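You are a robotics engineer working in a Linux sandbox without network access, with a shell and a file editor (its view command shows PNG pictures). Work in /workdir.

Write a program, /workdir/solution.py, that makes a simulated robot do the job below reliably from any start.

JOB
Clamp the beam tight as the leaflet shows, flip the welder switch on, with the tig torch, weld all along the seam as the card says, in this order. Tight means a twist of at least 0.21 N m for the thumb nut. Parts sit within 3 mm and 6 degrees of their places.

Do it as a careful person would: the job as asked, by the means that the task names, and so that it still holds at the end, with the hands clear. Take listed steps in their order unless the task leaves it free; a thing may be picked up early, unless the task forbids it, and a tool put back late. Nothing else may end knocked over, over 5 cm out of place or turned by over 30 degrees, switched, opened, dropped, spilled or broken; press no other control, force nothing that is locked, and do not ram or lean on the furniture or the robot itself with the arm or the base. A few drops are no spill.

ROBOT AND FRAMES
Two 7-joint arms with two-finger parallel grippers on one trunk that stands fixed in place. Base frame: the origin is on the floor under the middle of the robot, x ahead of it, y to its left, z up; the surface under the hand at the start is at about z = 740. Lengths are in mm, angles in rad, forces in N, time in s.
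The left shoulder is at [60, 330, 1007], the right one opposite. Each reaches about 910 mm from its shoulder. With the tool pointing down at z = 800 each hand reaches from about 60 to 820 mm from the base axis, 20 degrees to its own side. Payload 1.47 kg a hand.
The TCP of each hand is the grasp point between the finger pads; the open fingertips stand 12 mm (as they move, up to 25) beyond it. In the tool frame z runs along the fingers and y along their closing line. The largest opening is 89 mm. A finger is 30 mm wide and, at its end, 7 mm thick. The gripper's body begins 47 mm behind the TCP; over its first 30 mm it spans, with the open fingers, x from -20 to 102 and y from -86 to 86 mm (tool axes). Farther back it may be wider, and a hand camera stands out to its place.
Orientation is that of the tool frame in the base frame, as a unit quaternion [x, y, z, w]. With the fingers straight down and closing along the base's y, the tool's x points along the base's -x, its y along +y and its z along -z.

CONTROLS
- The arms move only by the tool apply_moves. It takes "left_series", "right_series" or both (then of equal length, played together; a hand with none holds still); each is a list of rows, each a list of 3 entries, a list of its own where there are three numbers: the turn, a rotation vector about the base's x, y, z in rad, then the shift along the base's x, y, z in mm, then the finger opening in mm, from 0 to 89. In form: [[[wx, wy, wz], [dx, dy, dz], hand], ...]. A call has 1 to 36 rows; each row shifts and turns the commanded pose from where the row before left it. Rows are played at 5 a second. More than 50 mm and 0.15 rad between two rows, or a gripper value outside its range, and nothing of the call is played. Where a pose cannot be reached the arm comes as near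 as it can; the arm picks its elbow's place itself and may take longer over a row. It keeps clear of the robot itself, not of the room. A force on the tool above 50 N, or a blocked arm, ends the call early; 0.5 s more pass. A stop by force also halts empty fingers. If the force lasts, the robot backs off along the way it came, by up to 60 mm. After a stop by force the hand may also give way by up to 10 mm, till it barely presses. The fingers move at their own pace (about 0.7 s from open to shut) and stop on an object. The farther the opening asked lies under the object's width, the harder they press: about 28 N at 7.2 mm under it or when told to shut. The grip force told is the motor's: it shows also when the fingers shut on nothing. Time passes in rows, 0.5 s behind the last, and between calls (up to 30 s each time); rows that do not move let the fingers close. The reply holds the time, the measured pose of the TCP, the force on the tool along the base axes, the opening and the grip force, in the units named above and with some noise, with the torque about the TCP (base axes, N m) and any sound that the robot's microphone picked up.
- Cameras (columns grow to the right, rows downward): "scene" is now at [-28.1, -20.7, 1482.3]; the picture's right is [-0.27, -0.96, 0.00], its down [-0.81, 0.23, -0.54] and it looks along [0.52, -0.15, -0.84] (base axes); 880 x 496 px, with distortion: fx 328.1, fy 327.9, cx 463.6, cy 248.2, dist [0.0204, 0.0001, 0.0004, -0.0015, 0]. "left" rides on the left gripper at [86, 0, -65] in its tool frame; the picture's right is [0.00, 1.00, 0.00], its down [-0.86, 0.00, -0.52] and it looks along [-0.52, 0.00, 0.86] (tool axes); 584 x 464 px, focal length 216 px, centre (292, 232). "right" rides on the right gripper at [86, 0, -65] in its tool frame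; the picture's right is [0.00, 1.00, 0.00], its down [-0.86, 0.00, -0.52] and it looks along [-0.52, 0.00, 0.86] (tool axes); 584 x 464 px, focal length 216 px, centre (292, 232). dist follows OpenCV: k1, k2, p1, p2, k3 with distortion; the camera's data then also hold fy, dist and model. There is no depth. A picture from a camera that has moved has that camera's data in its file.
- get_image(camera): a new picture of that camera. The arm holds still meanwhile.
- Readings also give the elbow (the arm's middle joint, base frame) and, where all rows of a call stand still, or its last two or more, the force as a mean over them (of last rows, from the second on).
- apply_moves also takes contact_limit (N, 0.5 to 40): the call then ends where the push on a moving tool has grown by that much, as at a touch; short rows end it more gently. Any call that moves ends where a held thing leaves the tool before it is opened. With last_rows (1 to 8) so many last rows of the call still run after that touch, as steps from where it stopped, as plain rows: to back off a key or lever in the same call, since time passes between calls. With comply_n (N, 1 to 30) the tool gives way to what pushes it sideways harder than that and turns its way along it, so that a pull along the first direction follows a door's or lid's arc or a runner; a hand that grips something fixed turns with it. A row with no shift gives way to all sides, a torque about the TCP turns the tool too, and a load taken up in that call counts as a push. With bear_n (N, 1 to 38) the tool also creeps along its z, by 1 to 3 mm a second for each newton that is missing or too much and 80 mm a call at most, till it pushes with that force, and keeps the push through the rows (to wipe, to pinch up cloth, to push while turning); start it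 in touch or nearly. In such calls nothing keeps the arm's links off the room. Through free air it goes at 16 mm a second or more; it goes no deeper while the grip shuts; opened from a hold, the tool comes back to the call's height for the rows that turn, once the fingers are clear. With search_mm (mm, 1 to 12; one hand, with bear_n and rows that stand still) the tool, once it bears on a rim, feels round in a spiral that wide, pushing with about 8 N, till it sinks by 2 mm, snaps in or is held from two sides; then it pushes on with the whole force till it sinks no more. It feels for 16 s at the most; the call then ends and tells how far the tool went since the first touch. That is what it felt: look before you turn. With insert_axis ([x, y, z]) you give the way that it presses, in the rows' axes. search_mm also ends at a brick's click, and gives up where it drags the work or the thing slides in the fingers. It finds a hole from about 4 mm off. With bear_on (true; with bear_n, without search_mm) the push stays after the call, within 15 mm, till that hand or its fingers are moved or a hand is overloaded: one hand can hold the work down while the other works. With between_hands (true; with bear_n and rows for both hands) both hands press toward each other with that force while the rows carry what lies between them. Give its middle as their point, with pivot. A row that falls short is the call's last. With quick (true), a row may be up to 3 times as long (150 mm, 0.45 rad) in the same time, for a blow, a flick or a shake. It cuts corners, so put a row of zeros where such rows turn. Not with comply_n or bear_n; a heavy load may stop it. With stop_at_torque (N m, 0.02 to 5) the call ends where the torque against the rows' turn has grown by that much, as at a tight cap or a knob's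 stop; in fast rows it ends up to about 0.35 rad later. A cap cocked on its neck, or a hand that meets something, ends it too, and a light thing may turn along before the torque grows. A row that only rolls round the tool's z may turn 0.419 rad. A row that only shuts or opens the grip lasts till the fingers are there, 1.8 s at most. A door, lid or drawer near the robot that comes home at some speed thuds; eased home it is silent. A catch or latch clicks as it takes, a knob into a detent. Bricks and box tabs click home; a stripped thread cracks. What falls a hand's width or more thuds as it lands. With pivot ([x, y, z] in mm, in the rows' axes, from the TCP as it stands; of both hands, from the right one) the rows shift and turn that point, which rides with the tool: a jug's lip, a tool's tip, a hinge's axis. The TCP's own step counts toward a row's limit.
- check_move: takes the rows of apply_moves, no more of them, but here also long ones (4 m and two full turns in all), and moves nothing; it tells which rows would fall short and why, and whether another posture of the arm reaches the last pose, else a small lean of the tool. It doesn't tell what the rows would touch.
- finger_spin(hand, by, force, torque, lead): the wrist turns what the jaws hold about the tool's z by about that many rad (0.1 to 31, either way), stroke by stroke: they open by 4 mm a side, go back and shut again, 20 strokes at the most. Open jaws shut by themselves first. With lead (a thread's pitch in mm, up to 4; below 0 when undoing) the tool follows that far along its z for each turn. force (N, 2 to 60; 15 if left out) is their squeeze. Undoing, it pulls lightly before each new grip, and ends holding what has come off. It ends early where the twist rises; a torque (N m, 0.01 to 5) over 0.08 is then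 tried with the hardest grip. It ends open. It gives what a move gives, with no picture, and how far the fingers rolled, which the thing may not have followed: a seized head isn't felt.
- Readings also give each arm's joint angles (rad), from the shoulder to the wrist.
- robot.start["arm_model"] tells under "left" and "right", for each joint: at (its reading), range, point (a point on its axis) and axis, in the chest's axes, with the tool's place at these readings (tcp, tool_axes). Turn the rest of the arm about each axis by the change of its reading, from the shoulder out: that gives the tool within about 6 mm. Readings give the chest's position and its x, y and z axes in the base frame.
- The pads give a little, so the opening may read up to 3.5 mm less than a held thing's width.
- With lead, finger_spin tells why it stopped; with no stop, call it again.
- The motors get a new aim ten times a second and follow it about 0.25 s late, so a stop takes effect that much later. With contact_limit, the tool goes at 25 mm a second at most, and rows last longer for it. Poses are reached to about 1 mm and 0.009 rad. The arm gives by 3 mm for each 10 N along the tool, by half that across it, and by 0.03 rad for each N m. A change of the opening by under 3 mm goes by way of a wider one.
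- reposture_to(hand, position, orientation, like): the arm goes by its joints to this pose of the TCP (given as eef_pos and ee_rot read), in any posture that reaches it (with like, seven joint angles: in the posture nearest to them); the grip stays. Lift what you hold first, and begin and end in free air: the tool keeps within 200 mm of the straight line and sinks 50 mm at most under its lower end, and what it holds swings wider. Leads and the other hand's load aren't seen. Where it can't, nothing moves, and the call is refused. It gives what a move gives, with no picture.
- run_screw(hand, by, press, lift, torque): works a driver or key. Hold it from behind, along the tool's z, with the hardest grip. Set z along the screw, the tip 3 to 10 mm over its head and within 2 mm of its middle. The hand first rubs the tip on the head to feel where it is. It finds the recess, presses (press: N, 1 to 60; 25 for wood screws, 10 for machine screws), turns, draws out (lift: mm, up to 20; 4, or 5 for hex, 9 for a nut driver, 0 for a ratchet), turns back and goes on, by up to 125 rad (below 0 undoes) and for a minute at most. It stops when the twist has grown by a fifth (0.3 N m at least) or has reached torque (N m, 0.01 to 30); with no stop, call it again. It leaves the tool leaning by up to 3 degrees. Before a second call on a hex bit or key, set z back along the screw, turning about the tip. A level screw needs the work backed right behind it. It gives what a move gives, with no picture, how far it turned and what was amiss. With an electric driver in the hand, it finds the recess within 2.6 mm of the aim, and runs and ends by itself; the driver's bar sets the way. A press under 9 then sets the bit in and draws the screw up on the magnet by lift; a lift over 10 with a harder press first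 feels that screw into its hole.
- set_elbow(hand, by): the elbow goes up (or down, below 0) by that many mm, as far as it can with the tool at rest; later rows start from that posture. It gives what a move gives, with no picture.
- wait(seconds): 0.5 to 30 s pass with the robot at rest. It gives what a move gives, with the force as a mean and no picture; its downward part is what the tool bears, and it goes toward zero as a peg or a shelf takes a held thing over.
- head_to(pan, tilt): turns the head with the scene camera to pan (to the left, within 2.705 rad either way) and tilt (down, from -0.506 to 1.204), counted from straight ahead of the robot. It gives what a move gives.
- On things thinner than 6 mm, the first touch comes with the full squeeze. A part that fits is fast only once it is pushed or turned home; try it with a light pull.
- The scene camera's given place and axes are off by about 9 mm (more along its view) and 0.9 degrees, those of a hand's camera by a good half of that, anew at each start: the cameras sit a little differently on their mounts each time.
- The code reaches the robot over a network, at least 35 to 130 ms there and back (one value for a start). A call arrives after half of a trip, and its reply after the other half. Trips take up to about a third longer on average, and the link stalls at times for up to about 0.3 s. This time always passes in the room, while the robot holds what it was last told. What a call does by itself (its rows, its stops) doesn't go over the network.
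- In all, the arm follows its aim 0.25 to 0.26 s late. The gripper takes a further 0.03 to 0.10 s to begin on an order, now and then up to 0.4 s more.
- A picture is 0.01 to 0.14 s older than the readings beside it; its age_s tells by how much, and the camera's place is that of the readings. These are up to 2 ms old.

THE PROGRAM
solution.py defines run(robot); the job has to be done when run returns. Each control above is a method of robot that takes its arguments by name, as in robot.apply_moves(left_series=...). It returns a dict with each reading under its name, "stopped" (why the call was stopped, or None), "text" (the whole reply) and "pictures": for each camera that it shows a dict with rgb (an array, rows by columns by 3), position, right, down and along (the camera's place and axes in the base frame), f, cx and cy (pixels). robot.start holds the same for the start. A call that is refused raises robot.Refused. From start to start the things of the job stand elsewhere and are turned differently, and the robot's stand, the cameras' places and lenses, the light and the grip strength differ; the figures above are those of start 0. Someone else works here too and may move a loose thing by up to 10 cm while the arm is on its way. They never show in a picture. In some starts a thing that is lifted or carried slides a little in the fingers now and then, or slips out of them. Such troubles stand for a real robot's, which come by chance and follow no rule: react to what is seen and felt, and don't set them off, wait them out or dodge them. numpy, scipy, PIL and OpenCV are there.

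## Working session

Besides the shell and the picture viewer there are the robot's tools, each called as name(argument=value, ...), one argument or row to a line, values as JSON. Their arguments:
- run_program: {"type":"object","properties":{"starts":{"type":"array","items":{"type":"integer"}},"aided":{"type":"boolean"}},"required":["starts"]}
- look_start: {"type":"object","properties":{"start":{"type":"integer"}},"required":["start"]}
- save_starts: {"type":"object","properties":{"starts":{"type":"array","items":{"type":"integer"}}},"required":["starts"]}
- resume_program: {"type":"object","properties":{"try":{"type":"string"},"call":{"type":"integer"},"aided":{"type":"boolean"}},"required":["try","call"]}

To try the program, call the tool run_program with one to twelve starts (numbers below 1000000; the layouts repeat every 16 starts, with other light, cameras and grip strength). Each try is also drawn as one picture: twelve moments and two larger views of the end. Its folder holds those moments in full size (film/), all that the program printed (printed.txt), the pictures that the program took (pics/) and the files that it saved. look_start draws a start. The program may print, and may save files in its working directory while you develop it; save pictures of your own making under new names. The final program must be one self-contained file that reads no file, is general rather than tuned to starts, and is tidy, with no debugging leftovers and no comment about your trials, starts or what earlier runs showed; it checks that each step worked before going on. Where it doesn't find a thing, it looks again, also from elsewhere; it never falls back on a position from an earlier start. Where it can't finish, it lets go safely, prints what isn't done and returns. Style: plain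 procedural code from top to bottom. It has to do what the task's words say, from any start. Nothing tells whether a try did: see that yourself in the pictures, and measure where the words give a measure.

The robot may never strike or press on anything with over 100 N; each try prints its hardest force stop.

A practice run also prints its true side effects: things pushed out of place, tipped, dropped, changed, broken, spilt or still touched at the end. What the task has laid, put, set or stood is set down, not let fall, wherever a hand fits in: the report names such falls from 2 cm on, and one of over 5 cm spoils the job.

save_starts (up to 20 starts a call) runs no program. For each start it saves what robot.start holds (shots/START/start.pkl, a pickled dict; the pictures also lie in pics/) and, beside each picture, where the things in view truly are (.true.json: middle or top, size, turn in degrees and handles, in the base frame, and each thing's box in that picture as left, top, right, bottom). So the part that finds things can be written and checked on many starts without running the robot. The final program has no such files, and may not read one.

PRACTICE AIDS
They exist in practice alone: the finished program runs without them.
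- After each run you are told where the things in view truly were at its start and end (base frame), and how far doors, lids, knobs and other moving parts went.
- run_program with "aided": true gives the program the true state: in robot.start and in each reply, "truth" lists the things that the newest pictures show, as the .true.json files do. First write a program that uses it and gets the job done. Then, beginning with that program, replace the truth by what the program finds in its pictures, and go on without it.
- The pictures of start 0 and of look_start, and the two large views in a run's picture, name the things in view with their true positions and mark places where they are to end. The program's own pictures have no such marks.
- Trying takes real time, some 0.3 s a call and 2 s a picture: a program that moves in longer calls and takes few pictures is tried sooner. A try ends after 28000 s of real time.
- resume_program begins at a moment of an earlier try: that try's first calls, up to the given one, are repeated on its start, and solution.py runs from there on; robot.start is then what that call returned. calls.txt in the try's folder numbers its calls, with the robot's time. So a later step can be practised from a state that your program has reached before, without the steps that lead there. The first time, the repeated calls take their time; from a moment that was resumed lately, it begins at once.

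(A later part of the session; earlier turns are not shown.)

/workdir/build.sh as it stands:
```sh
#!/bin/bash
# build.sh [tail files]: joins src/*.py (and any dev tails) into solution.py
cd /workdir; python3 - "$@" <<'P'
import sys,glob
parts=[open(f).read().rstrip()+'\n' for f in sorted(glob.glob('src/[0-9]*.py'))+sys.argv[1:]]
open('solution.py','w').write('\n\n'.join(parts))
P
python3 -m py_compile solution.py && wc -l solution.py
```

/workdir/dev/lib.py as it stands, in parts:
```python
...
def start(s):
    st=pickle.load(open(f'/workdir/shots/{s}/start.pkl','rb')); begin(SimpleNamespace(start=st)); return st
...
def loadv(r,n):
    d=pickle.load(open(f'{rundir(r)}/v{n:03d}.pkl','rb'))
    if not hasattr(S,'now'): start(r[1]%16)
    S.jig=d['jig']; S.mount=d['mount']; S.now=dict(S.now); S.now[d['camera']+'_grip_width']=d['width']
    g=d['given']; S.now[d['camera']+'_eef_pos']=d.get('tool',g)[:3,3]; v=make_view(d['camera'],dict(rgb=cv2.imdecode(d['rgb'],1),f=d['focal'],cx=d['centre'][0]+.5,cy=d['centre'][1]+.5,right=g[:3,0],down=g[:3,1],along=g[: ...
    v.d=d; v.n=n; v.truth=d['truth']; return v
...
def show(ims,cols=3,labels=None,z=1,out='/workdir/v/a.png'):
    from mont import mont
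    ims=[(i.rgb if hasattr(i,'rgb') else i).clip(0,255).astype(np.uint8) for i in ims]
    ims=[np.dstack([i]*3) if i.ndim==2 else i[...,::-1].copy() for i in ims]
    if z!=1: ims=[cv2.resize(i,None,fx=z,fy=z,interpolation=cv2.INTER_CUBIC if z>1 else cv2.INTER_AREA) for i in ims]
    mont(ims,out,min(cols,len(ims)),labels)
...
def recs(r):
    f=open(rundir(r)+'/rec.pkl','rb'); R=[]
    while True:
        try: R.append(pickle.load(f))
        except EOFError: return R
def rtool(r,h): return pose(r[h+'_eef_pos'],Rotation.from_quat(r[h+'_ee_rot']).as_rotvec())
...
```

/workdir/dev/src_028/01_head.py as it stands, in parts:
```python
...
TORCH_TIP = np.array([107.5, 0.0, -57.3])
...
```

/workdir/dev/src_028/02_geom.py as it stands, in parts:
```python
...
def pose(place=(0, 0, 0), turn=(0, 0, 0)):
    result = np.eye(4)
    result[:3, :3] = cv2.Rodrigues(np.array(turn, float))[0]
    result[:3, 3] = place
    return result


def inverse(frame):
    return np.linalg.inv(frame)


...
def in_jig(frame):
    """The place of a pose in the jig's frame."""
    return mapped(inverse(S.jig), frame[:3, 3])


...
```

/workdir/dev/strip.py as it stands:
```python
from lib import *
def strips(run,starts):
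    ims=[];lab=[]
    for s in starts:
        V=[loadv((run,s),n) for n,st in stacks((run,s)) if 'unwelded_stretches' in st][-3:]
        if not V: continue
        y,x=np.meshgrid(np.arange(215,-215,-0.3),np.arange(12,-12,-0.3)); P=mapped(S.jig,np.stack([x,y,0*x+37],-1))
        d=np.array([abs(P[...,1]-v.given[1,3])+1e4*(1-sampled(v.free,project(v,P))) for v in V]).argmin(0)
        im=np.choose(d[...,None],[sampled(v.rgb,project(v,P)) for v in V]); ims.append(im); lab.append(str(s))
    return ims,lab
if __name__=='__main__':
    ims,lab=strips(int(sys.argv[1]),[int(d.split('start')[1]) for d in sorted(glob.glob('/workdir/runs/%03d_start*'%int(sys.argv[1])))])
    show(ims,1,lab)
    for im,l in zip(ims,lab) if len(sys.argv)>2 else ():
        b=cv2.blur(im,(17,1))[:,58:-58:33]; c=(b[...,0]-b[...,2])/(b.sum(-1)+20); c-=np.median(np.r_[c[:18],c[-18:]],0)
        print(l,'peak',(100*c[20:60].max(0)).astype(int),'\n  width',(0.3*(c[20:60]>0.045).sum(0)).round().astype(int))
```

run_program(
  starts=[410,428],
)

```text
start 410: the program ran to its end; ended at 820 s after 452 calls; force stops 0; side effects: none; picture: runs/029_start410/film.png
truly, at the start (base frame, mm): long box tube middle [274.0, -21.0, 752.0], turned -84.0 degrees; run-off piece middle [447.0, 452.0, 752.0], turned -168.0 degrees; clamp strap middle [574.0, 267.0, 747.0], turned 159.0 degrees; long box tube middle [352.0, 56.0, 752.0], turned -87.0 degrees; run-off piece middle [259.0, 400.0, 752.0], turned -139.0 degrees; clamp strap middle [414.0, 360.0, 747.0], turned 134.0 degrees; thumb nut middle [543.0, 454.0, 748.0], turned 54.0 degrees; thumb nut middle [647.0, 102.0, 748.0], turned -61.0 degrees; welder switch middle [400.0, -410.0, 791.0], turned to 0.0 degrees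 (shut 0.0, open 90.0); tig torch middle [374.0, -295.0, 804.0], turned 0.0 degrees; beam jig middle [465.0, 30.0, 772.0], turned -90.0 degrees; tig lead middle [625.0, -326.0, 755.0]
truly, at the end (base frame, mm): long box tube middle [452.0, 31.0, 764.0], turned -90.0 degrees; run-off piece middle [465.0, -184.0, 764.0], turned -180.0 degrees; clamp strap middle [507.0, 30.0, 784.0], turned -90.0 degrees; long box tube middle [478.0, 31.0, 764.0], turned -90.0 degrees; run-off piece middle [465.0, 244.0, 764.0], turned -180.0 degrees; clamp strap middle [424.0, 30.0, 784.0], turned 90.0 degrees; thumb nut middle [423.0, 30.0, 799.0], turned 21.0 degrees; thumb nut middle [507.0, 30.0, 799.0], turned -107.0 degrees; welder switch middle [400.0, -410.0, 791.0], turned to 90.0 degrees (shut 0.0, open 90.0); tig torch middle [377.0, -294.0, 804.0], turned 0.0 degrees; beam jig middle [465.0, 30.0, 772.0], turned -90.0 degrees
truly, parts that move: welder switch turns from 0 (shut) to 90 (open) degrees: 0 at the start, 0 to 90 on the way, 90 at the end
The beam is clamped tight, the welder is on and the seam is welded.
END robot time 819.6 calls 452 views 63 real 919 wall 01:15:44

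start 428: the program ran to its end; ended at 1269 s after 698 calls; force stops 0; side effects: none; picture: runs/029_start428/film.png
truly, at the start (base frame, mm): long box tube middle [588.0, -12.0, 752.0], turned 88.0 degrees; run-off piece middle [878.0, 197.0, 752.0], turned -51.0 degrees; clamp strap middle [698.0, 325.0, 747.0], turned -79.0 degrees; long box tube middle [648.0, 27.0, 752.0], turned -89.0 degrees; run-off piece middle [563.0, 380.0, 752.0], turned 138.0 degrees; clamp strap middle [580.0, 233.0, 747.0], turned -136.0 degrees; thumb nut middle [770.0, 317.0, 748.0], turned 113.0 degrees; thumb nut middle [617.0, 482.0, 748.0], turned 53.0 degrees; welder switch middle [700.0, -410.0, 791.0], turned to 0.0 degrees (shut 0.0, open 90.0); tig torch middle [674.0, -295.0, 804.0], turned 0.0 degrees; beam jig middle [765.0, 30.0, 772.0], turned -90.0 degrees
truly, at the end (base frame, mm): long box tube middle [753.0, 30.0, 764.0], turned 90.0 degrees; run-off piece middle [765.0, 244.0, 764.0], turned 0.0 degrees; clamp strap middle [723.0, 30.0, 784.0], turned -90.0 degrees; long box tube middle [778.0, 31.0, 764.0], turned -90.0 degrees; run-off piece middle [765.0, -184.0, 764.0], turned 0.0 degrees; clamp strap middle [807.0, 29.0, 784.0], turned 90.0 degrees; thumb nut middle [807.0, 30.0, 799.0], turned 110.0 degrees; thumb nut middle [723.0, 30.0, 799.0], turned 19.0 degrees; welder switch middle [700.0, -410.0, 791.0], turned to 90.0 degrees (shut 0.0, open 90.0); tig torch middle [673.0, -294.0, 804.0], turned 0.0 degrees; beam jig middle [765.0, 30.0, 772.0], turned -90.0 degrees
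truly, parts that move: welder switch turns from 0 (shut) to 90 (open) degrees: 0 at the start, 0 to 90 on the way, 90 at the end
The beam is clamped tight, the welder is on and the seam is welded.
END robot time 1269.4 calls 698 views 76 real 1401 wall 01:23:46
```

```bash
cd /workdir/dev; ./tw 029; python3 strip.py 29
```

```text
410/ TTrue  s-3.,-0. s-4.75,-0. z103.2 s-3.,-3.6 s-3.,-2.9 z87.6 F<-74.8 -324.4|-179.8>  FNone  U[[80 -200]]  TTrue  s-1.25,-1.0 s-1.75,-0.3 z101.5 s-2.,-0. s-1.5,-0.7 z85.4 F<-74.6 -325.6|-180.0>  FNone  U[[-120 -200]]  TTrue  s0.75,-0. s-1.,-0. z103.9 s0.25,-2.5 s0.5,-2.1 z87.8 F<-73.0 -323.7|180.0>  FNone  U[]  
428/ TTrue  s1.25,-0. s1.25,-0. z97.9 s1.,-0. s1.25,-0. z86.6 F<-74.2 -324.8|179.8>  FNone  U[[80 -200]]  TTrue  s0.5,-0.2 s0.25,-0.2 z101. s0.25,-0.2 s1.5,-4.2 z91.2 F<-76.1 -324.0|179.9>  FNone  U[[-120 -200]]  TTrue  s1.25,-0. s2.5,-10.3 s2.5,-10.3 s2.75,-10.3 z96.9 F<-76.1 -324.0|179.9>  FNone  U[[-120 -200]]  TTrue  s-1.,-0.8 s-0.75,-1.1 z104.8 s-1.25,-0.8 s-1.,-0.8 z89.3 F<-77.0 -324.0|180.0>  FNone  U[]  
```

View /workdir/v/a.png

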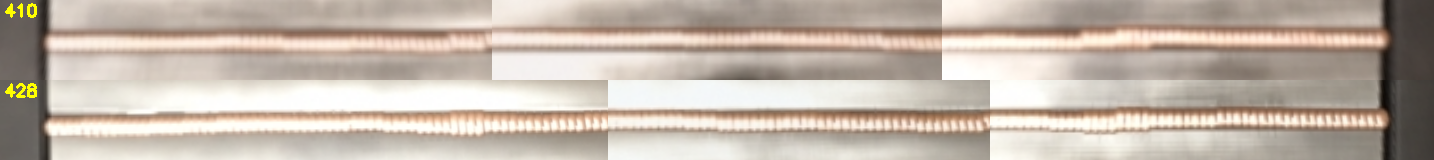

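```bash
cd /workdir; awk '/plan_weld/{f++} f==3' runs/029_start428/log.txt | cut -c1-330
```

```text
1126.2  plan_weld -> {right 4.02} 
1136.8   close_on {right 4.02} -> True 
1136.8  take {right 4.02} -> True 
1137.9   torch_slide V57 <-2.6 0.0 12.2|0.0 0.0 -10.0> -> [ 1.25  0.   -0.  ] 
1143.6   carry {right 4.02} <-4.3 -229.0 101.1|90.0 0.0 -4.7> -> True 
1144.7   torch_slide V58 <-2.6 0.0 12.2|0.0 0.0 -10.0> -> [  2.5    0.   -10.31] 
1153.7  run_bead {right 4.02} -120.00 -200.00 -> None 
1154.8   torch_slide V59 <-2.6 0.0 12.2|0.0 0.0 -10.0> -> [  2.5    0.   -10.31] 
1160.1   carry {right 4.02} <-78.0 -324.9 76.0|179.9 0.0 0.0> -> True 
1161.2   torch_slide V60 <-2.6 0.0 12.2|0.0 0.0 -10.0> -> [  2.75   0.   -10.31] 
1168.2   #636 ['stopped in row 16 (right hand): CONTACT'] F [-0.1, 0.0, 0.9] T [-0.04, -0.13, -0.04] w 20.1 at [ -72.39 -324.04   96.9 ]
1170.6  put_torch_back {right 4.02} <-78.0 -324.9 76.0|179.9 0.0 0.0> -> None 
1179.0   find_torch [V61 V62] -> <-76.1 -324.0 76.0|179.9 0.0 0.0> 
1179.0  find_torch_again right -> None 
1187.8  unwelded_stretches -> [[-120.00 -200.00]] 
```

```bash
cd /workdir/dev; python3 - <<'P'
from lib import *
r=(29,428); start(428%16); v=loadv(r,58)
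for x in recs(r):
    if x['held'] and x['held'][0]=='torch' and 'run_bead' in x['stack']:
        h=x['held'][1]; k=x['k']; rows=k.get(h+'_series',[])
        T=rtool(x['r'],h)@inverse(x['held'][2])@pose(TORCH_TIP)
        print(x['n'], '%.1f'%x['r']['time'], x['stack'][-1:], len(rows), k.get('contact_limit'), 'tip',in_jig(T), 'F',x['r'][h+'_wrist_force'], 'T', x['r'][h+'_wrist_torque'], str(x['r']['stopped'])[:30])
P
```

```text
535 953.6 ['run_bead'] 0 None tip [-184.68 -323.66   17.12] F [-0.1, -0.5, 0.1] T [0.0, 0.05, 0.03] None
537 956.0 ['carry'] 7 None tip [-185.39 -323.85   93.61] F [-1.1, -0.3, -1.3] T [-0.01, 0.01, 0.02] None
538 960.3 ['carry'] 18 None tip [ -0.98 197.49  75.28] F [-0.3, -0.5, -2.2] T [0.0, 0.01, 0.0] None
539 961.4 ['run_bead'] 0 None tip [ -1.51 197.69  75.2 ] F [-0.4, -1.1, -1.9] T [-0.04, -0.01, 0.03] None
541 964.3 ['run_bead'] 11 2 tip [ -0.48 197.99  42.18] F [0.1, 0.2, -1.5] T [-0.01, 0.01, 0.03] None
542 969.0 ['run_bead'] 34 1.5 tip [ -0.02 197.84  34.74] F [1.3, -0.2, -1.0] T [0.0, -0.11, -0.07] stopped in row 21 (right hand)
543 992.8 ['run_bead'] 13 8 tip [ 0.04 74.2  63.79] F [-0.7, -0.3, -1.3] T [0.02, -0.01, 0.05] None
544 993.8 ['run_bead'] 0 None tip [ 0.04 74.4  64.39] F [0.1, 0.2, -1.7] T [-0.02, -0.01, 0.03] None
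578 1039.2 ['run_bead'] 0 None tip [-181.85 -324.45   18.9 ] F [-0.6, -0.7, 0.1] T [-0.05, -0.09, 0.0] None
580 1041.5 ['carry'] 7 None tip [-183.66 -325.14  101.88] F [-0.1, -0.3, -2.0] T [0.01, -0.01, 0.02] None
581 1045.7 ['carry'] 18 None tip [ 1.2  77.11 92.79] F [0.9, -0.1, -1.6] T [0.02, 0.03, 0.04] None
582 1046.8 ['run_bead'] 0 None tip [-0.01 78.04 92.29] F [0.0, -0.3, -1.8] T [-0.01, 0.01, 0.0] None
584 1050.9 ['run_bead'] 17 2 tip [ 0.5  78.71 44.19] F [-0.5, -0.9, -2.1] T [-0.01, 0.0, 0.04] None
585 1056.0 ['run_bead'] 34 1.5 tip [ 0.64 77.89 34.72] F [0.2, -0.8, -0.9] T [0.01, -0.06, 0.01] stopped in row 23 (right hand)
586 1092.3 ['run_bead'] 20 8 tip [  -0.66 -124.22   64.66] F [-0.9, 0.0, -2.5] T [0.02, -0.01, 0.07] None
587 1093.5 ['run_bead'] 0 None tip [  -0.66 -124.22   64.76] F [1.2, -0.3, -2.4] T [0.04, 0.0, 0.08] None
621 1137.9 ['run_bead'] 0 None tip [-182.95 -324.41   18.5 ] F [-1.4, -2.8, 4.0] T [-0.05, -0.18, 0.04] None
623 1140.2 ['carry'] 7 None tip [-185.48 -322.9   101.44] F [0.1, -0.4, -1.8] T [0.0, -0.03, 0.01] None
624 1143.6 ['carry'] 14 None tip [  -0.04 -121.31   67.86] F [0.6, -0.6, -2.0] T [0.04, 0.0, 0.08] None
625 1144.7 ['run_bead'] 0 None tip [   0.22 -121.21   68.29] F [-0.1, -0.3, -1.5] T [-0.01, -0.02, 0.08] None
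627 1146.3 ['run_bead'] 5 2 tip [   0.97 -121.68   44.01] F [0.4, 0.0, -1.6] T [-0.01, -0.02, 0.06] None
628 1153.7 ['run_bead'] 34 1.5 tip [   1.17 -120.98   27.21] F [0.0, 0.4, -0.8] T [0.02, -0.03, 0.02] None
662 1201.2 ['run_bead'] 0 None tip [-184.29 -323.67   20.02] F [-1.3, -0.5, -0.2] T [0.03, -0.01, 0.04] None
664 1203.8 ['carry'] 7 None tip [-183.09 -324.03  102.46] F [0.3, 0.7, -2.0] T [-0.02, 0.02, 0.02] None
665 1207.3 ['carry'] 14 None tip [  -0.46 -119.77   70.34] F [0.8, 0.3, -1.8] T [0.02, -0.01, 0.06] None
666 1208.4 ['run_bead'] 0 None tip [  -0.48 -119.56   69.7 ] F [0.5, -0.4, -2.6] T [-0.03, -0.01, 0.08] None
668 1210.9 ['run_bead'] 9 2 tip [   0.27 -121.73   43.63] F [0.3, 0.1, -2.5] T [-0.01, -0.04, 0.07] None
669 1215.8 ['run_bead'] 34 1.5 tip [   1.17 -120.73   34.73] F [-0.3, 0.6, -2.0] T [0.08, 0.01, 0.05] stopped in row 22 (right hand)
670 1231.4 ['run_bead'] 9 8 tip [   1.02 -201.43   64.3 ] F [-0.7, -0.7, -2.1] T [-0.01, 0.01, 0.1] None
671 1232.3 ['run_bead'] 0 None tip [   1.02 -201.13   64.5 ] F [0.1, -1.2, -1.4] T [0.01, -0.01, 0.1] None
```

```bash
cd /workdir/dev; python3 - <<'P'
from lib import *
r=(29,428); start(428%16)
show([loadv(r,n) for n in (57,58,59)],3)
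P
```

```text
(no output)
```

View /workdir/v/a.png

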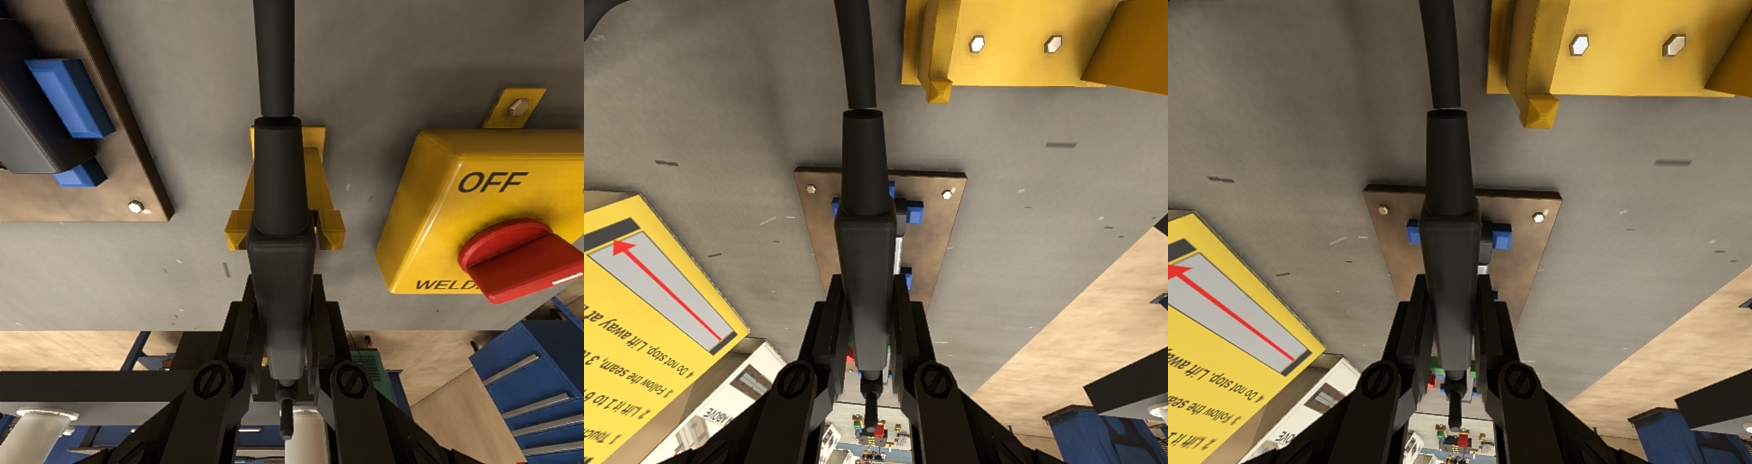

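```bash
cd /workdir; ./build.sh; python3 - <<'P'
import ast,re,collections
src=open('solution.py').read(); t=ast.parse(src)
print('long',[i+1 for i,l in enumerate(src.split('\n')) if len(l)>120 or l!=l.rstrip()])
loads=collections.Counter(n.id for n in ast.walk(t) if isinstance(n,ast.Name) and isinstance(n.ctx,ast.Load))
top=[]
for n in t.body:
    if isinstance(n,ast.FunctionDef): top.append(n.name)
    elif isinstance(n,ast.Assign): top+=[x.id for x in n.targets if isinstance(x,ast.Name)]
    elif isinstance(n,(ast.Import,ast.ImportFrom)): top+=[a.asname or a.name for a in n.names]
print('unused',[x for x in top if not loads[x]], 'dups',[k for k,v in collections.Counter(top).items() if v>1])
import builtins
for f in t.body:
    if isinstance(f,ast.FunctionDef):
        st={n.id for n in ast.walk(f) if isinstance(n,ast.Name) and isinstance(n.ctx,ast.Store)}|{a.arg for n in ast.walk(f) if isinstance(n,ast.arguments) for a in n.args+n.kwonlyargs+[x for x in (n.vararg,n.kwarg) if x]}|{n.name for n in ast.walk(f) if isinstance(n,ast.FunctionDef) and n is not f}
        ld={n.id for n in ast.walk(f) if isinstance(n,ast.Name) and isinstance(n.ctx,ast.Load)}
        u=st-ld-{'_'}; m=ld-st-set(top)-set(dir(builtins)); sh=st&set(top)
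        if u or m or sh: print(f.name,'unused',u,'missing',m,'shadows',sh)
print(re.findall(r'.*(?:open\(|truth|pickle|trial|debug|start \d|TODO).*',src))
print([l for l in src.split('\n') if 'print(' in l])
P
./build.sh dev/log.py
```

```text
1724 solution.py
long []
unused ['force', 'run'] dups []
fit_mounts_and_jig unused set() missing set() shadows {'seat'}
run unused set() missing {'trouble'} shadows set()
[]
['        print("The beam is clamped tight, the welder is on and the seam is welded.")', '        print(f"Stopped because {trouble}. Not done: {\', \'.join(name for name, _ in steps)}.")', '        print(f"The hands stay where they are because {trouble}.")']
1786 solution.py
```

run_program(
  starts=[5000,5001,5002,5003,5004,5005,5006,5007,5008,5009,5010,5011],
)

```text
start 5000: the program ran to its end; ended at 728 s after 381 calls; force stops 0; side effects: none; picture: runs/030_start5000/film.png
truly, at the start (base frame, mm): long box tube middle [356.0, -65.0, 752.0], turned -97.0 degrees; run-off piece middle [416.0, 302.0, 752.0], turned -18.0 degrees; clamp strap middle [370.0, 365.0, 747.0], turned 166.0 degrees; long box tube middle [426.0, -203.0, 752.0], turned 89.0 degrees; run-off piece middle [610.0, 206.0, 752.0], turned -104.0 degrees; clamp strap middle [478.0, 189.0, 747.0], turned 23.0 degrees; thumb nut middle [376.0, 211.0, 748.0], turned -150.0 degrees; thumb nut middle [306.0, 232.0, 748.0], turned -94.0 degrees; welder switch middle [450.0, -560.0, 791.0], turned to 0.0 degrees (shut 0.0, open 90.0); tig torch middle [424.0, -445.0, 804.0], turned 0.0 degrees; beam jig middle [515.0, -120.0, 772.0], turned -90.0 degrees
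truly, at the end (base frame, mm): long box tube middle [528.0, -119.0, 764.0], turned -90.0 degrees; run-off piece middle [516.0, 94.0, 764.0], turned 0.0 degrees; clamp strap middle [473.0, -120.0, 784.0], turned 90.0 degrees; long box tube middle [502.0, -119.0, 764.0], turned 90.0 degrees; run-off piece middle [515.0, -333.0, 764.0], turned 1.0 degrees; clamp strap middle [558.0, -120.0, 784.0], turned 90.0 degrees; thumb nut middle [557.0, -120.0, 799.0], turned 178.0 degrees; thumb nut middle [473.0, -120.0, 799.0], turned -143.0 degrees; welder switch middle [450.0, -560.0, 791.0], turned to 90.0 degrees (shut 0.0, open 90.0); tig torch middle [423.0, -444.0, 804.0], turned 0.0 degrees; beam jig middle [515.0, -120.0, 772.0], turned -90.0 degrees; lock cap middle [355.0, 740.0, 748.0], turned -90.0 degrees; brass bush middle [420.0, 780.0, 747.0], turned -90.0 degrees
truly, parts that move: welder switch turns from 0 (shut) to 90 (open) degrees: 0 at the start, 0 to 90 on the way, 90 at the end
The beam is clamped tight, the welder is on and the seam is welded.
END robot time 728.0 calls 381 views 45 real 865 wall 01:41:31

start 5001: the program ran to its end; ended at 834 s after 443 calls; force stops 0; side effects: none; picture: runs/030_start5001/film.png
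truly, at the start (base frame, mm): long box tube middle [375.0, -10.0, 752.0], turned -84.0 degrees; run-off piece middle [410.0, 260.0, 752.0], turned -163.0 degrees; clamp strap middle [531.0, 338.0, 747.0], turned 141.0 degrees; long box tube middle [455.0, 17.0, 752.0], turned -89.0 degrees; run-off piece middle [452.0, 505.0, 752.0], turned -167.0 degrees; clamp strap middle [463.0, 324.0, 747.0], turned -125.0 degrees; thumb nut middle [601.0, 345.0, 748.0], turned -1.0 degrees; thumb nut middle [581.0, 425.0, 748.0], turned -123.0 degrees; welder switch middle [500.0, -410.0, 791.0], turned to 0.0 degrees (shut 0.0, open 90.0); tig torch middle [474.0, -295.0, 804.0], turned 0.0 degrees; beam jig middle [565.0, 30.0, 772.0], turned -90.0 degrees
truly, at the end (base frame, mm): long box tube middle [553.0, 30.0, 764.0], turned -90.0 degrees; run-off piece middle [565.0, -183.0, 764.0], turned 180.0 degrees; clamp strap middle [608.0, 30.0, 784.0], turned 90.0 degrees; long box tube middle [578.0, 31.0, 764.0], turned -90.0 degrees; run-off piece middle [564.0, 244.0, 764.0], turned -180.0 degrees; clamp strap middle [523.0, 30.0, 784.0], turned -90.0 degrees; thumb nut middle [607.0, 30.0, 799.0], turned -35.0 degrees; thumb nut middle [523.0, 30.0, 799.0], turned -153.0 degrees; welder switch middle [500.0, -410.0, 791.0], turned to 89.9 degrees (shut 0.0, open 90.0); tig torch middle [475.0, -294.0, 804.0], turned 0.0 degrees; beam jig middle [565.0, 30.0, 772.0], turned -90.0 degrees
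truly, parts that move: welder switch turns from 0 (shut) to 90 (open) degrees: 0 at the start, 0 to 89.9 on the way, 89.9 at the end
The beam is clamped tight, the welder is on and the seam is welded.
END robot time 833.6 calls 443 views 61 real 1032 wall 01:44:18

start 5002: the program ran to its end; ended at 668 s after 340 calls; force stops 0; side effects: none; picture: runs/030_start5002/film.png
truly, at the start (base frame, mm): long box tube middle [274.0, -21.0, 752.0], turned -84.0 degrees; run-off piece middle [447.0, 452.0, 752.0], turned -168.0 degrees; clamp strap middle [574.0, 267.0, 747.0], turned 159.0 degrees; long box tube middle [352.0, 56.0, 752.0], turned -87.0 degrees; run-off piece middle [259.0, 400.0, 752.0], turned -139.0 degrees; clamp strap middle [414.0, 360.0, 747.0], turned 134.0 degrees; thumb nut middle [543.0, 454.0, 748.0], turned 54.0 degrees; thumb nut middle [647.0, 102.0, 748.0], turned -61.0 degrees; welder switch middle [400.0, -410.0, 791.0], turned to 0.0 degrees (shut 0.0, open 90.0); tig torch middle [374.0, -295.0, 804.0], turned 0.0 degrees; beam jig middle [465.0, 30.0, 772.0], turned -90.0 degrees
truly, at the end (base frame, mm): long box tube middle [452.0, 31.0, 764.0], turned -90.0 degrees; run-off piece middle [466.0, -184.0, 764.0], turned -180.0 degrees; clamp strap middle [507.0, 30.0, 784.0], turned -90.0 degrees; long box tube middle [478.0, 31.0, 764.0], turned -90.0 degrees; run-off piece middle [465.0, 244.0, 764.0], turned -180.0 degrees; clamp strap middle [424.0, 30.0, 784.0], turned 90.0 degrees; thumb nut middle [423.0, 30.0, 799.0], turned 21.0 degrees; thumb nut middle [507.0, 30.0, 799.0], turned -93.0 degrees; welder switch middle [400.0, -410.0, 791.0], turned to 90.0 degrees (shut 0.0,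 open 90.0); tig torch middle [374.0, -294.0, 804.0], turned 0.0 degrees; beam jig middle [465.0, 30.0, 772.0], turned -90.0 degrees
truly, parts that move: welder switch turns from 0 (shut) to 90 (open) degrees: 0 at the start, 0 to 90 on the way, 90 at the end
The beam is clamped tight, the welder is on and the seam is welded.
END robot time 667.5 calls 340 views 41 real 823 wall 01:40:18

start 5003: the program ran to its end; ended at 647 s after 350 calls; force stops 0; side effects: none; picture: runs/030_start5003/film.png
truly, at the start (base frame, mm): long box tube middle [702.0, 121.0, 752.0], turned 90.0 degrees; run-off piece middle [375.0, 178.0, 752.0], turned 78.0 degrees; clamp strap middle [366.0, 405.0, 747.0], turned 90.0 degrees; long box tube middle [437.0, 144.0, 752.0], turned -93.0 degrees; run-off piece middle [396.0, 513.0, 752.0], turned 120.0 degrees; clamp strap middle [474.0, 478.0, 747.0], turned 76.0 degrees; thumb nut middle [467.0, 575.0, 748.0], turned -47.0 degrees; thumb nut middle [590.0, 436.0, 748.0], turned 117.0 degrees; welder switch middle [500.0, -310.0, 791.0], turned to 0.0 degrees (shut 0.0, open 90.0); tig torch middle [474.0, -195.0, 804.0], turned 0.0 degrees; beam jig middle [565.0, 130.0, 772.0], turned -90.0 degrees
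truly, at the end (base frame, mm): long box tube middle [578.0, 131.0, 764.0], turned 90.0 degrees; run-off piece middle [566.0, -84.0, 764.0], turned 0.0 degrees; clamp strap middle [524.0, 130.0, 784.0], turned 90.0 degrees; long box tube middle [553.0, 131.0, 764.0], turned -90.0 degrees; run-off piece middle [566.0, 344.0, 764.0], turned 180.0 degrees; clamp strap middle [606.0, 130.0, 784.0], turned 90.0 degrees; thumb nut middle [523.0, 130.0, 799.0], turned -92.0 degrees; thumb nut middle [607.0, 130.0, 799.0], turned 83.0 degrees; welder switch middle [500.0, -310.0, 791.0], turned to 90.0 degrees (shut 0.0, open 90.0); tig torch middle [475.0, -196.0, 804.0], turned 0.0 degrees; beam jig middle [565.0, 130.0, 772.0], turned -90.0 degrees
truly, parts that move: welder switch turns from 0 (shut) to 90 (open) degrees: 0 at the start, 0 to 90 on the way, 90 at the end
The beam is clamped tight, the welder is on and the seam is welded.
END robot time 646.8 calls 350 views 41 real 794 wall 01:40:59

start 5004: the program ran to its end; ended at 1042 s after 534 calls; force stops 0; side effects: none; picture: runs/030_start5004/film.png
truly, at the start (base frame, mm): long box tube middle [588.0, -12.0, 752.0], turned 88.0 degrees; run-off piece middle [877.0, 198.0, 752.0], turned -51.0 degrees; clamp strap middle [698.0, 326.0, 747.0], turned -79.0 degrees; long box tube middle [648.0, 27.0, 752.0], turned -89.0 degrees; run-off piece middle [563.0, 380.0, 752.0], turned 138.0 degrees; clamp strap middle [580.0, 233.0, 747.0], turned -136.0 degrees; thumb nut middle [770.0, 317.0, 748.0], turned 113.0 degrees; thumb nut middle [616.0, 483.0, 748.0], turned 53.0 degrees; welder switch middle [700.0, -410.0, 791.0], turned to 0.0 degrees (shut 0.0, open 90.0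); tig torch middle [674.0, -295.0, 804.0], turned 0.0 degrees; beam jig middle [765.0, 30.0, 772.0], turned -90.0 degrees
truly, at the end (base frame, mm): long box tube middle [753.0, 30.0, 764.0], turned 90.0 degrees; run-off piece middle [765.0, 244.0, 764.0], turned 0.0 degrees; clamp strap middle [723.0, 30.0, 784.0], turned -90.0 degrees; long box tube middle [778.0, 31.0, 764.0], turned -90.0 degrees; run-off piece middle [765.0, -183.0, 764.0], turned 0.0 degrees; clamp strap middle [808.0, 30.0, 784.0], turned 90.0 degrees; thumb nut middle [807.0, 30.0, 799.0], turned 105.0 degrees; thumb nut middle [723.0, 30.0, 799.0], turned 20.0 degrees; welder switch middle [700.0, -410.0, 791.0], turned to 90.0 degrees (shut 0.0, open 90.0); tig torch middle [675.0, -294.0, 804.0], turned 0.0 degrees; beam jig middle [765.0, 30.0, 772.0], turned -90.0 degrees
truly, parts that move: welder switch turns from 0 (shut) to 90 (open) degrees: 0 at the start, 0 to 90 on the way, 90 at the end
The beam is clamped tight, the welder is on and the seam is welded.
END robot time 1041.6 calls 534 views 43 real 1180 wall 01:47:23

start 5005: the program ran to its end; ended at 683 s after 354 calls; force stops 0; side effects: none; picture: runs/030_start5005/film.png
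truly, at the start (base frame, mm): long box tube middle [317.0, -187.0, 752.0], turned -89.0 degrees; run-off piece middle [368.0, 173.0, 752.0], turned 177.0 degrees; clamp strap middle [380.0, 372.0, 747.0], turned 68.0 degrees; long box tube middle [390.0, -164.0, 752.0], turned -90.0 degrees; run-off piece middle [589.0, 253.0, 752.0], turned -67.0 degrees; clamp strap middle [648.0, -22.0, 747.0], turned 12.0 degrees; thumb nut middle [601.0, 324.0, 748.0], turned 131.0 degrees; thumb nut middle [486.0, 372.0, 748.0], turned -53.0 degrees; welder switch middle [450.0, -560.0, 791.0], turned to 0.0 degrees (shut 0.0, open 90.0); tig torch middle [424.0, -445.0, 804.0], turned 0.0 degrees; beam jig middle [515.0, -120.0, 772.0], turned -90.0 degrees; tig lead middle [675.0, -476.0, 755.0]
truly, at the end (base frame, mm): long box tube middle [503.0, -119.0, 764.0], turned -90.0 degrees; run-off piece middle [516.0, -333.0, 764.0], turned -180.0 degrees; clamp strap middle [474.0, -119.0, 784.0], turned 90.0 degrees; long box tube middle [528.0, -119.0, 764.0], turned -90.0 degrees; run-off piece middle [515.0, 94.0, 764.0], turned 0.0 degrees; clamp strap middle [556.0, -119.0, 784.0], turned 90.0 degrees; thumb nut middle [557.0, -120.0, 799.0], turned 98.0 degrees; thumb nut middle [473.0, -120.0, 799.0], turned -84.0 degrees; welder switch middle [450.0, -560.0, 791.0], turned to 90.0 degrees (shut 0.0, open 90.0); tig torch middle [425.0, -445.0, 804.0], turned 0.0 degrees; beam jig middle [515.0, -120.0, 772.0], turned -90.0 degrees; lock cap middle [355.0, 740.0, 748.0], turned -90.0 degrees; brass bush middle [420.0, 780.0, 747.0], turned -90.0 degrees
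truly, parts that move: welder switch turns from 0 (shut) to 90 (open) degrees: 0 at the start, 0 to 90 on the way, 90 at the end
The beam is clamped tight, the welder is on and the seam is welded.
END robot time 683.0 calls 354 views 41 real 821 wall 01:40:49

start 5006: the program ran to its end; ended at 632 s after 341 calls; force stops 0; side effects: none; picture: runs/030_start5006/film.png
truly, at the start (base frame, mm): long box tube middle [307.0, 86.0, 752.0], turned -89.0 degrees; run-off piece middle [332.0, 442.0, 752.0], turned -2.0 degrees; clamp strap middle [511.0, 416.0, 747.0], turned 105.0 degrees; long box tube middle [389.0, 31.0, 752.0], turned -86.0 degrees; run-off piece middle [370.0, 270.0, 752.0], turned 7.0 degrees; clamp strap middle [388.0, 381.0, 747.0], turned 94.0 degrees; thumb nut middle [469.0, 349.0, 748.0], turned -33.0 degrees; thumb nut middle [641.0, 369.0, 748.0], turned -132.0 degrees; welder switch middle [450.0, -410.0, 791.0], turned to 0.0 degrees (shut 0.0, open 90.0); tig torch middle [424.0, -295.0, 804.0], turned 0.0 degrees; beam jig middle [515.0, 30.0, 772.0], turned -90.0 degrees
truly, at the end (base frame, mm): long box tube middle [503.0, 30.0, 764.0], turned -90.0 degrees; run-off piece middle [515.0, 244.0, 764.0], turned 0.0 degrees; clamp strap middle [558.0, 30.0, 784.0], turned 90.0 degrees; long box tube middle [528.0, 31.0, 764.0], turned -90.0 degrees; run-off piece middle [516.0, -183.0, 764.0], turned 0.0 degrees; clamp strap middle [472.0, 30.0, 784.0], turned 90.0 degrees; thumb nut middle [557.0, 30.0, 799.0], turned -90.0 degrees; thumb nut middle [473.0, 30.0, 799.0], turned -163.0 degrees; welder switch middle [450.0, -410.0, 791.0], turned to 90.0 degrees (shut 0.0, open 90.0); tig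 torch middle [424.0, -294.0, 804.0], turned 0.0 degrees; beam jig middle [515.0, 30.0, 772.0], turned -90.0 degrees
truly, parts that move: welder switch turns from 0 (shut) to 90 (open) degrees: 0 at the start, 0 to 90 on the way, 90 at the end
The beam is clamped tight, the welder is on and the seam is welded.
END robot time 631.5 calls 341 views 41 real 798 wall 01:39:53

start 5007: the program ran to its end; ended at 712 s after 375 calls; force stops 0; side effects: none; picture: runs/030_start5007/film.png
truly, at the start (base frame, mm): long box tube middle [296.0, -89.0, 752.0], turned -92.0 degrees; run-off piece middle [579.0, 263.0, 752.0], turned -125.0 degrees; clamp strap middle [635.0, 359.0, 747.0], turned 59.0 degrees; long box tube middle [376.0, -84.0, 752.0], turned -92.0 degrees; run-off piece middle [312.0, 221.0, 752.0], turned 124.0 degrees; clamp strap middle [640.0, -55.0, 747.0], turned -138.0 degrees; thumb nut middle [435.0, 252.0, 748.0], turned 88.0 degrees; thumb nut middle [337.0, 299.0, 748.0], turned -87.0 degrees; welder switch middle [450.0, -560.0, 791.0], turned to 0.0 degrees (shut 0.0, open 90.0); tig torch middle [424.0, -445.0, 804.0], turned 0.0 degrees; beam jig middle [515.0, -120.0, 772.0], turned -90.0 degrees
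truly, at the end (base frame, mm): long box tube middle [503.0, -119.0, 764.0], turned -90.0 degrees; run-off piece middle [516.0, 94.0, 764.0], turned -180.0 degrees; clamp strap middle [472.0, -120.0, 784.0], turned 89.0 degrees; long box tube middle [528.0, -119.0, 764.0], turned -90.0 degrees; run-off piece middle [516.0, -333.0, 764.0], turned -180.0 degrees; clamp strap middle [558.0, -119.0, 784.0], turned -90.0 degrees; thumb nut middle [557.0, -120.0, 799.0], turned 56.0 degrees; thumb nut middle [473.0, -120.0, 799.0], turned -119.0 degrees; welder switch middle [450.0, -560.0, 791.0], turned to 90.0 degrees (shut 0.0, open 90.0); tig torch middle [425.0, -445.0, 804.0], turned 0.0 degrees; beam jig middle [515.0, -120.0, 772.0], turned -90.0 degrees; lock cap middle [355.0, 740.0, 748.0], turned -90.0 degrees
truly, parts that move: welder switch turns from 0 (shut) to 90 (open) degrees: 0 at the start, 0 to 90 on the way, 90 at the end
The beam is clamped tight, the welder is on and the seam is welded.
END robot time 711.6 calls 375 views 44 real 892 wall 01:41:26

start 5008: the program ran to its end; ended at 686 s after 358 calls; force stops 0; side effects: none; picture: runs/030_start5008/film.png
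truly, at the start (base frame, mm): long box tube middle [343.0, -246.0, 752.0], turned -88.0 degrees; run-off piece middle [309.0, 51.0, 752.0], turned -35.0 degrees; clamp strap middle [584.0, 103.0, 747.0], turned -168.0 degrees; long box tube middle [416.0, -294.0, 752.0], turned 89.0 degrees; run-off piece middle [616.0, 285.0, 752.0], turned -124.0 degrees; clamp strap middle [355.0, 271.0, 747.0], turned 71.0 degrees; thumb nut middle [346.0, 121.0, 748.0], turned 21.0 degrees; thumb nut middle [496.0, 119.0, 748.0], turned 22.0 degrees; welder switch middle [450.0, -660.0, 791.0], turned to 0.0 degrees (shut 0.0, open 90.0); tig torch middle [424.0, -545.0, 804.0], turned 0.0 degrees; beam jig middle [515.0, -220.0, 772.0], turned -90.0 degrees
truly, at the end (base frame, mm): long box tube middle [528.0, -219.0, 764.0], turned -90.0 degrees; run-off piece middle [516.0, -434.0, 764.0], turned 0.0 degrees; clamp strap middle [557.0, -219.0, 784.0], turned 90.0 degrees; long box tube middle [502.0, -219.0, 764.0], turned 90.0 degrees; run-off piece middle [515.0, -6.0, 764.0], turned 180.0 degrees; clamp strap middle [473.0, -220.0, 784.0], turned 90.0 degrees; thumb nut middle [473.0, -220.0, 799.0], turned -11.0 degrees; thumb nut middle [557.0, -220.0, 799.0], turned -11.0 degrees; welder switch middle [450.0, -660.0, 791.0], turned to 90.0 degrees (shut 0.0, open 90.0); tig torch middle [425.0, -546.0, 804.0], turned 0.0 degrees; beam jig middle [515.0, -220.0, 772.0], turned -90.0 degrees; lock cap middle [355.0, 640.0, 748.0], turned -90.0 degrees; brass bush middle [420.0, 680.0, 747.0], turned -90.0 degrees
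truly, parts that move: welder switch turns from 0 (shut) to 90 (open) degrees: 0 at the start, 0 to 90 on the way, 90 at the end
The beam is clamped tight, the welder is on and the seam is welded.
END robot time 686.2 calls 358 views 41 real 819 wall 01:41:20

start 5009: the program ran to its end; ended at 839 s after 437 calls; force stops 0; side effects: none; picture: runs/030_start5009/film.png
truly, at the start (base frame, mm): long box tube middle [273.0, 175.0, 752.0], turned -91.0 degrees; run-off piece middle [352.0, 465.0, 752.0], turned -64.0 degrees; clamp strap middle [344.0, 576.0, 747.0], turned -122.0 degrees; long box tube middle [331.0, 206.0, 752.0], turned -87.0 degrees; run-off piece middle [308.0, 691.0, 752.0], turned 109.0 degrees; clamp strap middle [582.0, 717.0, 747.0], turned -119.0 degrees; thumb nut middle [457.0, 540.0, 748.0], turned -122.0 degrees; thumb nut middle [618.0, 469.0, 748.0], turned 167.0 degrees; welder switch middle [400.0, -210.0, 791.0], turned to 0.0 degrees (shut 0.0, open 90.0); tig torch middle [374.0, -95.0, 804.0], turned 0.0 degrees; beam jig middle [465.0, 230.0, 772.0], turned -90.0 degrees; tig lead middle [624.0, -126.0, 755.0]; weld card middle [789.0, 170.0, 847.0], turned -90.0 degrees
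truly, at the end (base frame, mm): long box tube middle [453.0, 231.0, 764.0], turned -90.0 degrees; run-off piece middle [465.0, 16.0, 764.0], turned 0.0 degrees; clamp strap middle [508.0, 230.0, 784.0], turned -90.0 degrees; long box tube middle [478.0, 231.0, 764.0], turned -90.0 degrees; run-off piece middle [465.0, 444.0, 764.0], turned 180.0 degrees; clamp strap middle [424.0, 230.0, 784.0], turned -90.0 degrees; thumb nut middle [423.0, 230.0, 799.0], turned -159.0 degrees; thumb nut middle [507.0, 230.0, 799.0], turned 93.0 degrees; welder switch middle [400.0, -210.0, 791.0], turned to 90.0 degrees (shut 0.0, open 90.0); tig torch middle [375.0, -95.0, 804.0], turned 0.0 degrees; beam jig middle [465.0, 230.0, 772.0], turned -90.0 degrees
truly, parts that move: welder switch turns from 0 (shut) to 90 (open) degrees: 0 at the start, 0 to 90 on the way, 90 at the end
The beam is clamped tight, the welder is on and the seam is welded.
END robot time 839.4 calls 437 views 57 real 1033 wall 01:44:54

start 5010: the program ran to its end; ended at 704 s after 372 calls; force stops 0; side effects: none; picture: runs/030_start5010/film.png
truly, at the start (base frame, mm): long box tube middle [319.0, -35.0, 752.0], turned -89.0 degrees; run-off piece middle [469.0, 366.0, 752.0], turned -96.0 degrees; clamp strap middle [346.0, 251.0, 747.0], turned 42.0 degrees; long box tube middle [389.0, -61.0, 752.0], turned -86.0 degrees; run-off piece middle [562.0, 271.0, 752.0], turned 153.0 degrees; clamp strap middle [475.0, 232.0, 747.0], turned 132.0 degrees; thumb nut middle [709.0, -73.0, 748.0], turned -123.0 degrees; thumb nut middle [625.0, 237.0, 748.0], turned -151.0 degrees; welder switch middle [450.0, -510.0, 791.0], turned to 0.0 degrees (shut 0.0, open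 90.0); tig torch middle [424.0, -395.0, 804.0], turned 0.0 degrees; beam jig middle [515.0, -70.0, 772.0], turned -90.0 degrees
truly, at the end (base frame, mm): long box tube middle [502.0, -70.0, 764.0], turned -90.0 degrees; run-off piece middle [515.0, 144.0, 764.0], turned -180.0 degrees; clamp strap middle [473.0, -70.0, 784.0], turned 90.0 degrees; long box tube middle [528.0, -69.0, 764.0], turned -90.0 degrees; run-off piece middle [515.0, -283.0, 764.0], turned 0.0 degrees; clamp strap middle [557.0, -70.0, 784.0], turned 90.0 degrees; thumb nut middle [473.0, -70.0, 799.0], turned -124.0 degrees; thumb nut middle [557.0, -70.0, 799.0], turned 177.0 degrees; welder switch middle [450.0, -510.0, 791.0], turned to 90.0 degrees (shut 0.0, open 90.0); tig torch middle [424.0, -394.0, 804.0], turned 0.0 degrees; beam jig middle [515.0, -70.0, 772.0], turned -90.0 degrees; lock cap middle [355.0, 790.0, 748.0], turned -90.0 degrees; brass bush middle [420.0, 830.0, 747.0], turned -90.0 degrees
truly, parts that move: welder switch turns from 0 (shut) to 90 (open) degrees: 0 at the start, 0 to 90 on the way, 90 at the end
The beam is clamped tight, the welder is on and the seam is welded.
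END robot time 703.5 calls 372 views 46 real 874 wall 01:41:07

start 5011: the program ran to its end; ended at 699 s after 357 calls; force stops 0; side effects: none; picture: runs/030_start5011/film.png
truly, at the start (base frame, mm): long box tube middle [445.0, 58.0, 752.0], turned 89.0 degrees; run-off piece middle [672.0, 522.0, 752.0], turned 73.0 degrees; clamp strap middle [609.0, 449.0, 747.0], turned -126.0 degrees; long box tube middle [533.0, 73.0, 752.0], turned -83.0 degrees; run-off piece middle [539.0, 313.0, 752.0], turned 162.0 degrees; clamp strap middle [476.0, 566.0, 747.0], turned -144.0 degrees; thumb nut middle [470.0, 379.0, 748.0], turned 7.0 degrees; thumb nut middle [564.0, 535.0, 748.0], turned 113.0 degrees; welder switch middle [600.0, -310.0, 791.0], turned to 0.0 degrees (shut 0.0, open 90.0); tig torch middle [574.0, -195.0, 804.0], turned 0.0 degrees; beam jig middle [665.0, 130.0, 772.0], turned -90.0 degrees
truly, at the end (base frame, mm): long box tube middle [653.0, 131.0, 764.0], turned 90.0 degrees; run-off piece middle [665.0, 344.0, 764.0], turned 0.0 degrees; clamp strap middle [707.0, 130.0, 784.0], turned -90.0 degrees; long box tube middle [678.0, 131.0, 764.0], turned -90.0 degrees; run-off piece middle [664.0, -83.0, 764.0], turned 0.0 degrees; clamp strap middle [623.0, 130.0, 784.0], turned -90.0 degrees; thumb nut middle [707.0, 130.0, 799.0], turned -24.0 degrees; thumb nut middle [623.0, 130.0, 799.0], turned 82.0 degrees; welder switch middle [600.0, -310.0, 791.0], turned to 90.0 degrees (shut 0.0, open 90.0); tig torch middle [576.0, -195.0, 804.0], turned 0.0 degrees; beam jig middle [665.0, 130.0, 772.0], turned -90.0 degrees
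truly, parts that move: welder switch turns from 0 (shut) to 90 (open) degrees: 0 at the start, 0 to 90 on the way, 90 at the end
The beam is clamped tight, the welder is on and the seam is welded.
END robot time 699.2 calls 357 views 41 real 846 wall 01:41:12
```

```bash
cd /workdir/dev; ./tw 030; cat ev; ./ev 030 | cut -c1-250 | head -70; python3 strip.py 30
```

```text
5000/ TTrue  s-0.75,-0. s-0.5,-1.0 z102.7 s-0.5,-0.7 s-0.5,-0.3 z87. F<-77.3 -324.3|180.0>  FNone  U[]  
5001/ TTrue  s1.,-0. s1.5,-1.0 z101.7 s1.,-0.3 s1.,-0. z85.5 F<-74.9 -325.0|179.7>  FNone  U[[40 -200]]  TTrue  s0.,-0. s0.25,-0.7 z101.9 s-0.25,-3.2 s-0.25,-2.9 z110.2 z98. F<-76.2 -324.0|179.9>  FNone  U[[-150 -200]]  TTrue  s0.25,-0. s-0.25,-0. z101.3 s-0.25,-0. s0.25,-0. z85.4 F<-74.9 -324.2|179.9>  FNone  U[]  
5002/ TTrue  s-0.75,-1.0 s-0.75,-1.4 z102.5 s-1.25,-0.7 s-1.25,-0.3 z96.4 z86.2 F<-76.5 -323.9|-180.0>  FNone  U[]  
5003/ TTrue  s1.25,-0. s1.25,-0. z96.4 s1.5,-0. s1.,-0. z88.6 F<-75.3 -326.0|179.9>  FNone  U[]  
5004/ TTrue  s1.5,-0. s1.25,-0. z98.4 s1.25,-0. s1.25,-0. z88. F<-75.6 -324.5|180.0>  FNone  U[]  
5005/ TTrue  s-0.25,-0.3 s-0.5,-0.3 z102.2 s-0.75,-0.3 s-0.5,-0. z86.1 F<-75.5 -325.3|-179.7>  FNone  U[]  
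5006/ TTrue  s-1.,-0. s-1.25,-0. z101.1 s-1.25,-0. s-1.,-0. z85.3 F<-76.1 -324.5|179.9>  FNone  U[]  
5007/ TTrue  s-0.5,-0. s-0.5,-0.7 z100.9 s-0.75,-0. s-0.5,-0. z85.1 F<-75.3 -324.7|-179.9>  FNone  U[]  
5008/ TTrue  s-0.25,-0. s-0.5,-0. z100.9 s-0.5,-0. s-0.25,-0. z85.3 F<-75.0 -325.8|-179.9>  FNone  U[]  
5009/ TTrue  s-1.,-0. s0.,-4.0 z107.2 s0.25,-7.7 s0.5,-8.6 z93. F<-74.8 -325.4|-179.8>  FNone  U[[-60 -200]]  TTrue  s-1.25,-0. s-1.25,-0. z102.3 s-1.25,-0. s-1.25,-0. z85.3 F<-75.7 -324.9|-180.0>  FNone  U[]  
5010/ TTrue  s1.,-0.3 s1.,-1.0 z101.1 s0.75,-0.7 s1.,-0.3 z85.6 F<-76.9 -324.3|179.8>  FNone  U[]  
5011/ TTrue  s-1.25,-0. s-1.5,-0. z100.4 s1.5,-0. s-0.75,-0.4 z89.9 F<-74.0 -325.2|-179.7>  FNone  U[]  
#!/bin/bash
cd /workdir/dev; for d in ../runs/$(printf %03d $1)_start*; do s=${d##*start}; echo "== $s"; ./lg $1 $s ${2:-130} | grep -E 'left the tool|thud|find_again|False|unwelded_stretches -> \[\[|drag|work_tube|REFUSED|reach|find_torch_again' | grep -v ' carry ' ; done
== 208
 272.9   #177 r1 the held thing left the tool F [0.2, -0.7, 0.2] T [0.01, 0.01, 0.01] w 0.0 at [-156.    487.74   62.9 ] q [ 1.1  
 290.1  find_again {strap <-160.6 492.0 7.0|-19.6>} -> None 
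 365.3   #234 r10 the held thing left the tool F [1.4, -2.3, 0.1] T [0.27, 0.13, -0.01] w 0.0 at [-81.8  113.64  70.7 ] q [ 0.63  
 374.7  find_again {nut <-132.2 211.4 8.5|0.0>} -> None 
== 209
== 210
 264.0   close_on  -> False 
 264.0  take  -> False 
 271.7  find_again {strap <-108.2 280.4 7.0|131.5>} -> None 
== 211
 283.1   #173 r1 the held thing left the tool F [-0.5, -0.1, 0.4] T [0.07, 0.02, 0.02] w 0.0 at [-186.31  430.95   63.4 ] q [-0.5 
 293.2  find_again {strap <-188.2 432.8 7.0|117.8>} -> None 
== 212
== 213
== 214
 316.0   #194 r9 the held thing left the tool F [-0.5, -1.3, 1.4] T [0.16, -0.04, -0.03] w 0.0 at [-81.34 196.22  69.3 ] q [ 0.1  
 326.1  find_again {nut <-114.3 316.1 8.5|0.0>} -> None 
 675.3  unwelded_stretches -> [[20.00 -200.00]] 
 761.9  unwelded_stretches -> [[70.00 60.00]] 
 814.1  unwelded_stretches -> [[60.00 50.00]] 
 914.0   lower  16 9 -> False 
== 215
 232.5  take  -> False 
 240.9  find_again {strap <169.1 320.6 7.0|-19.0>} -> None 
== 216
== 217
== 218
  89.1   close_on  -> False 
  89.1  take  -> False 
  96.0  find_again {run-off piece <-116.1 423.7 12.5|10.0>} -> None (cpu 3.1)
 245.6   #160 r15 the held thing left the tool F [-1.1, -1.3, 0.4] T [0.12, -0.06, 0.01] w 0.0 at [ 41.11  14.02 103.9 ] q [ 0.59 
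 254.7  find_again {strap <64.1 83.8 19.0|-11.9>} -> None 
== 219
 151.1   #102 r5 the held thing left the tool F [0.5, 0.0, -0.7] T [-0.01, 0.01, -0.03] w 0.0 at [ 11.93  25.02 115.9 ] q [ 0.21  
 163.8  find_again {tube <100.4 -7.1 12.5|-89.9>} -> None 
 248.5   #166 r2 the held thing left the tool F [0.9, -2.6, -0.3] T [0.28, 0.11, -0.01] w 0.0 at [-95.67 347.12  62.9 ] q [-0.23  
 257.7  find_again {strap <-92.5 349.2 7.0|165.8>} -> None 
```

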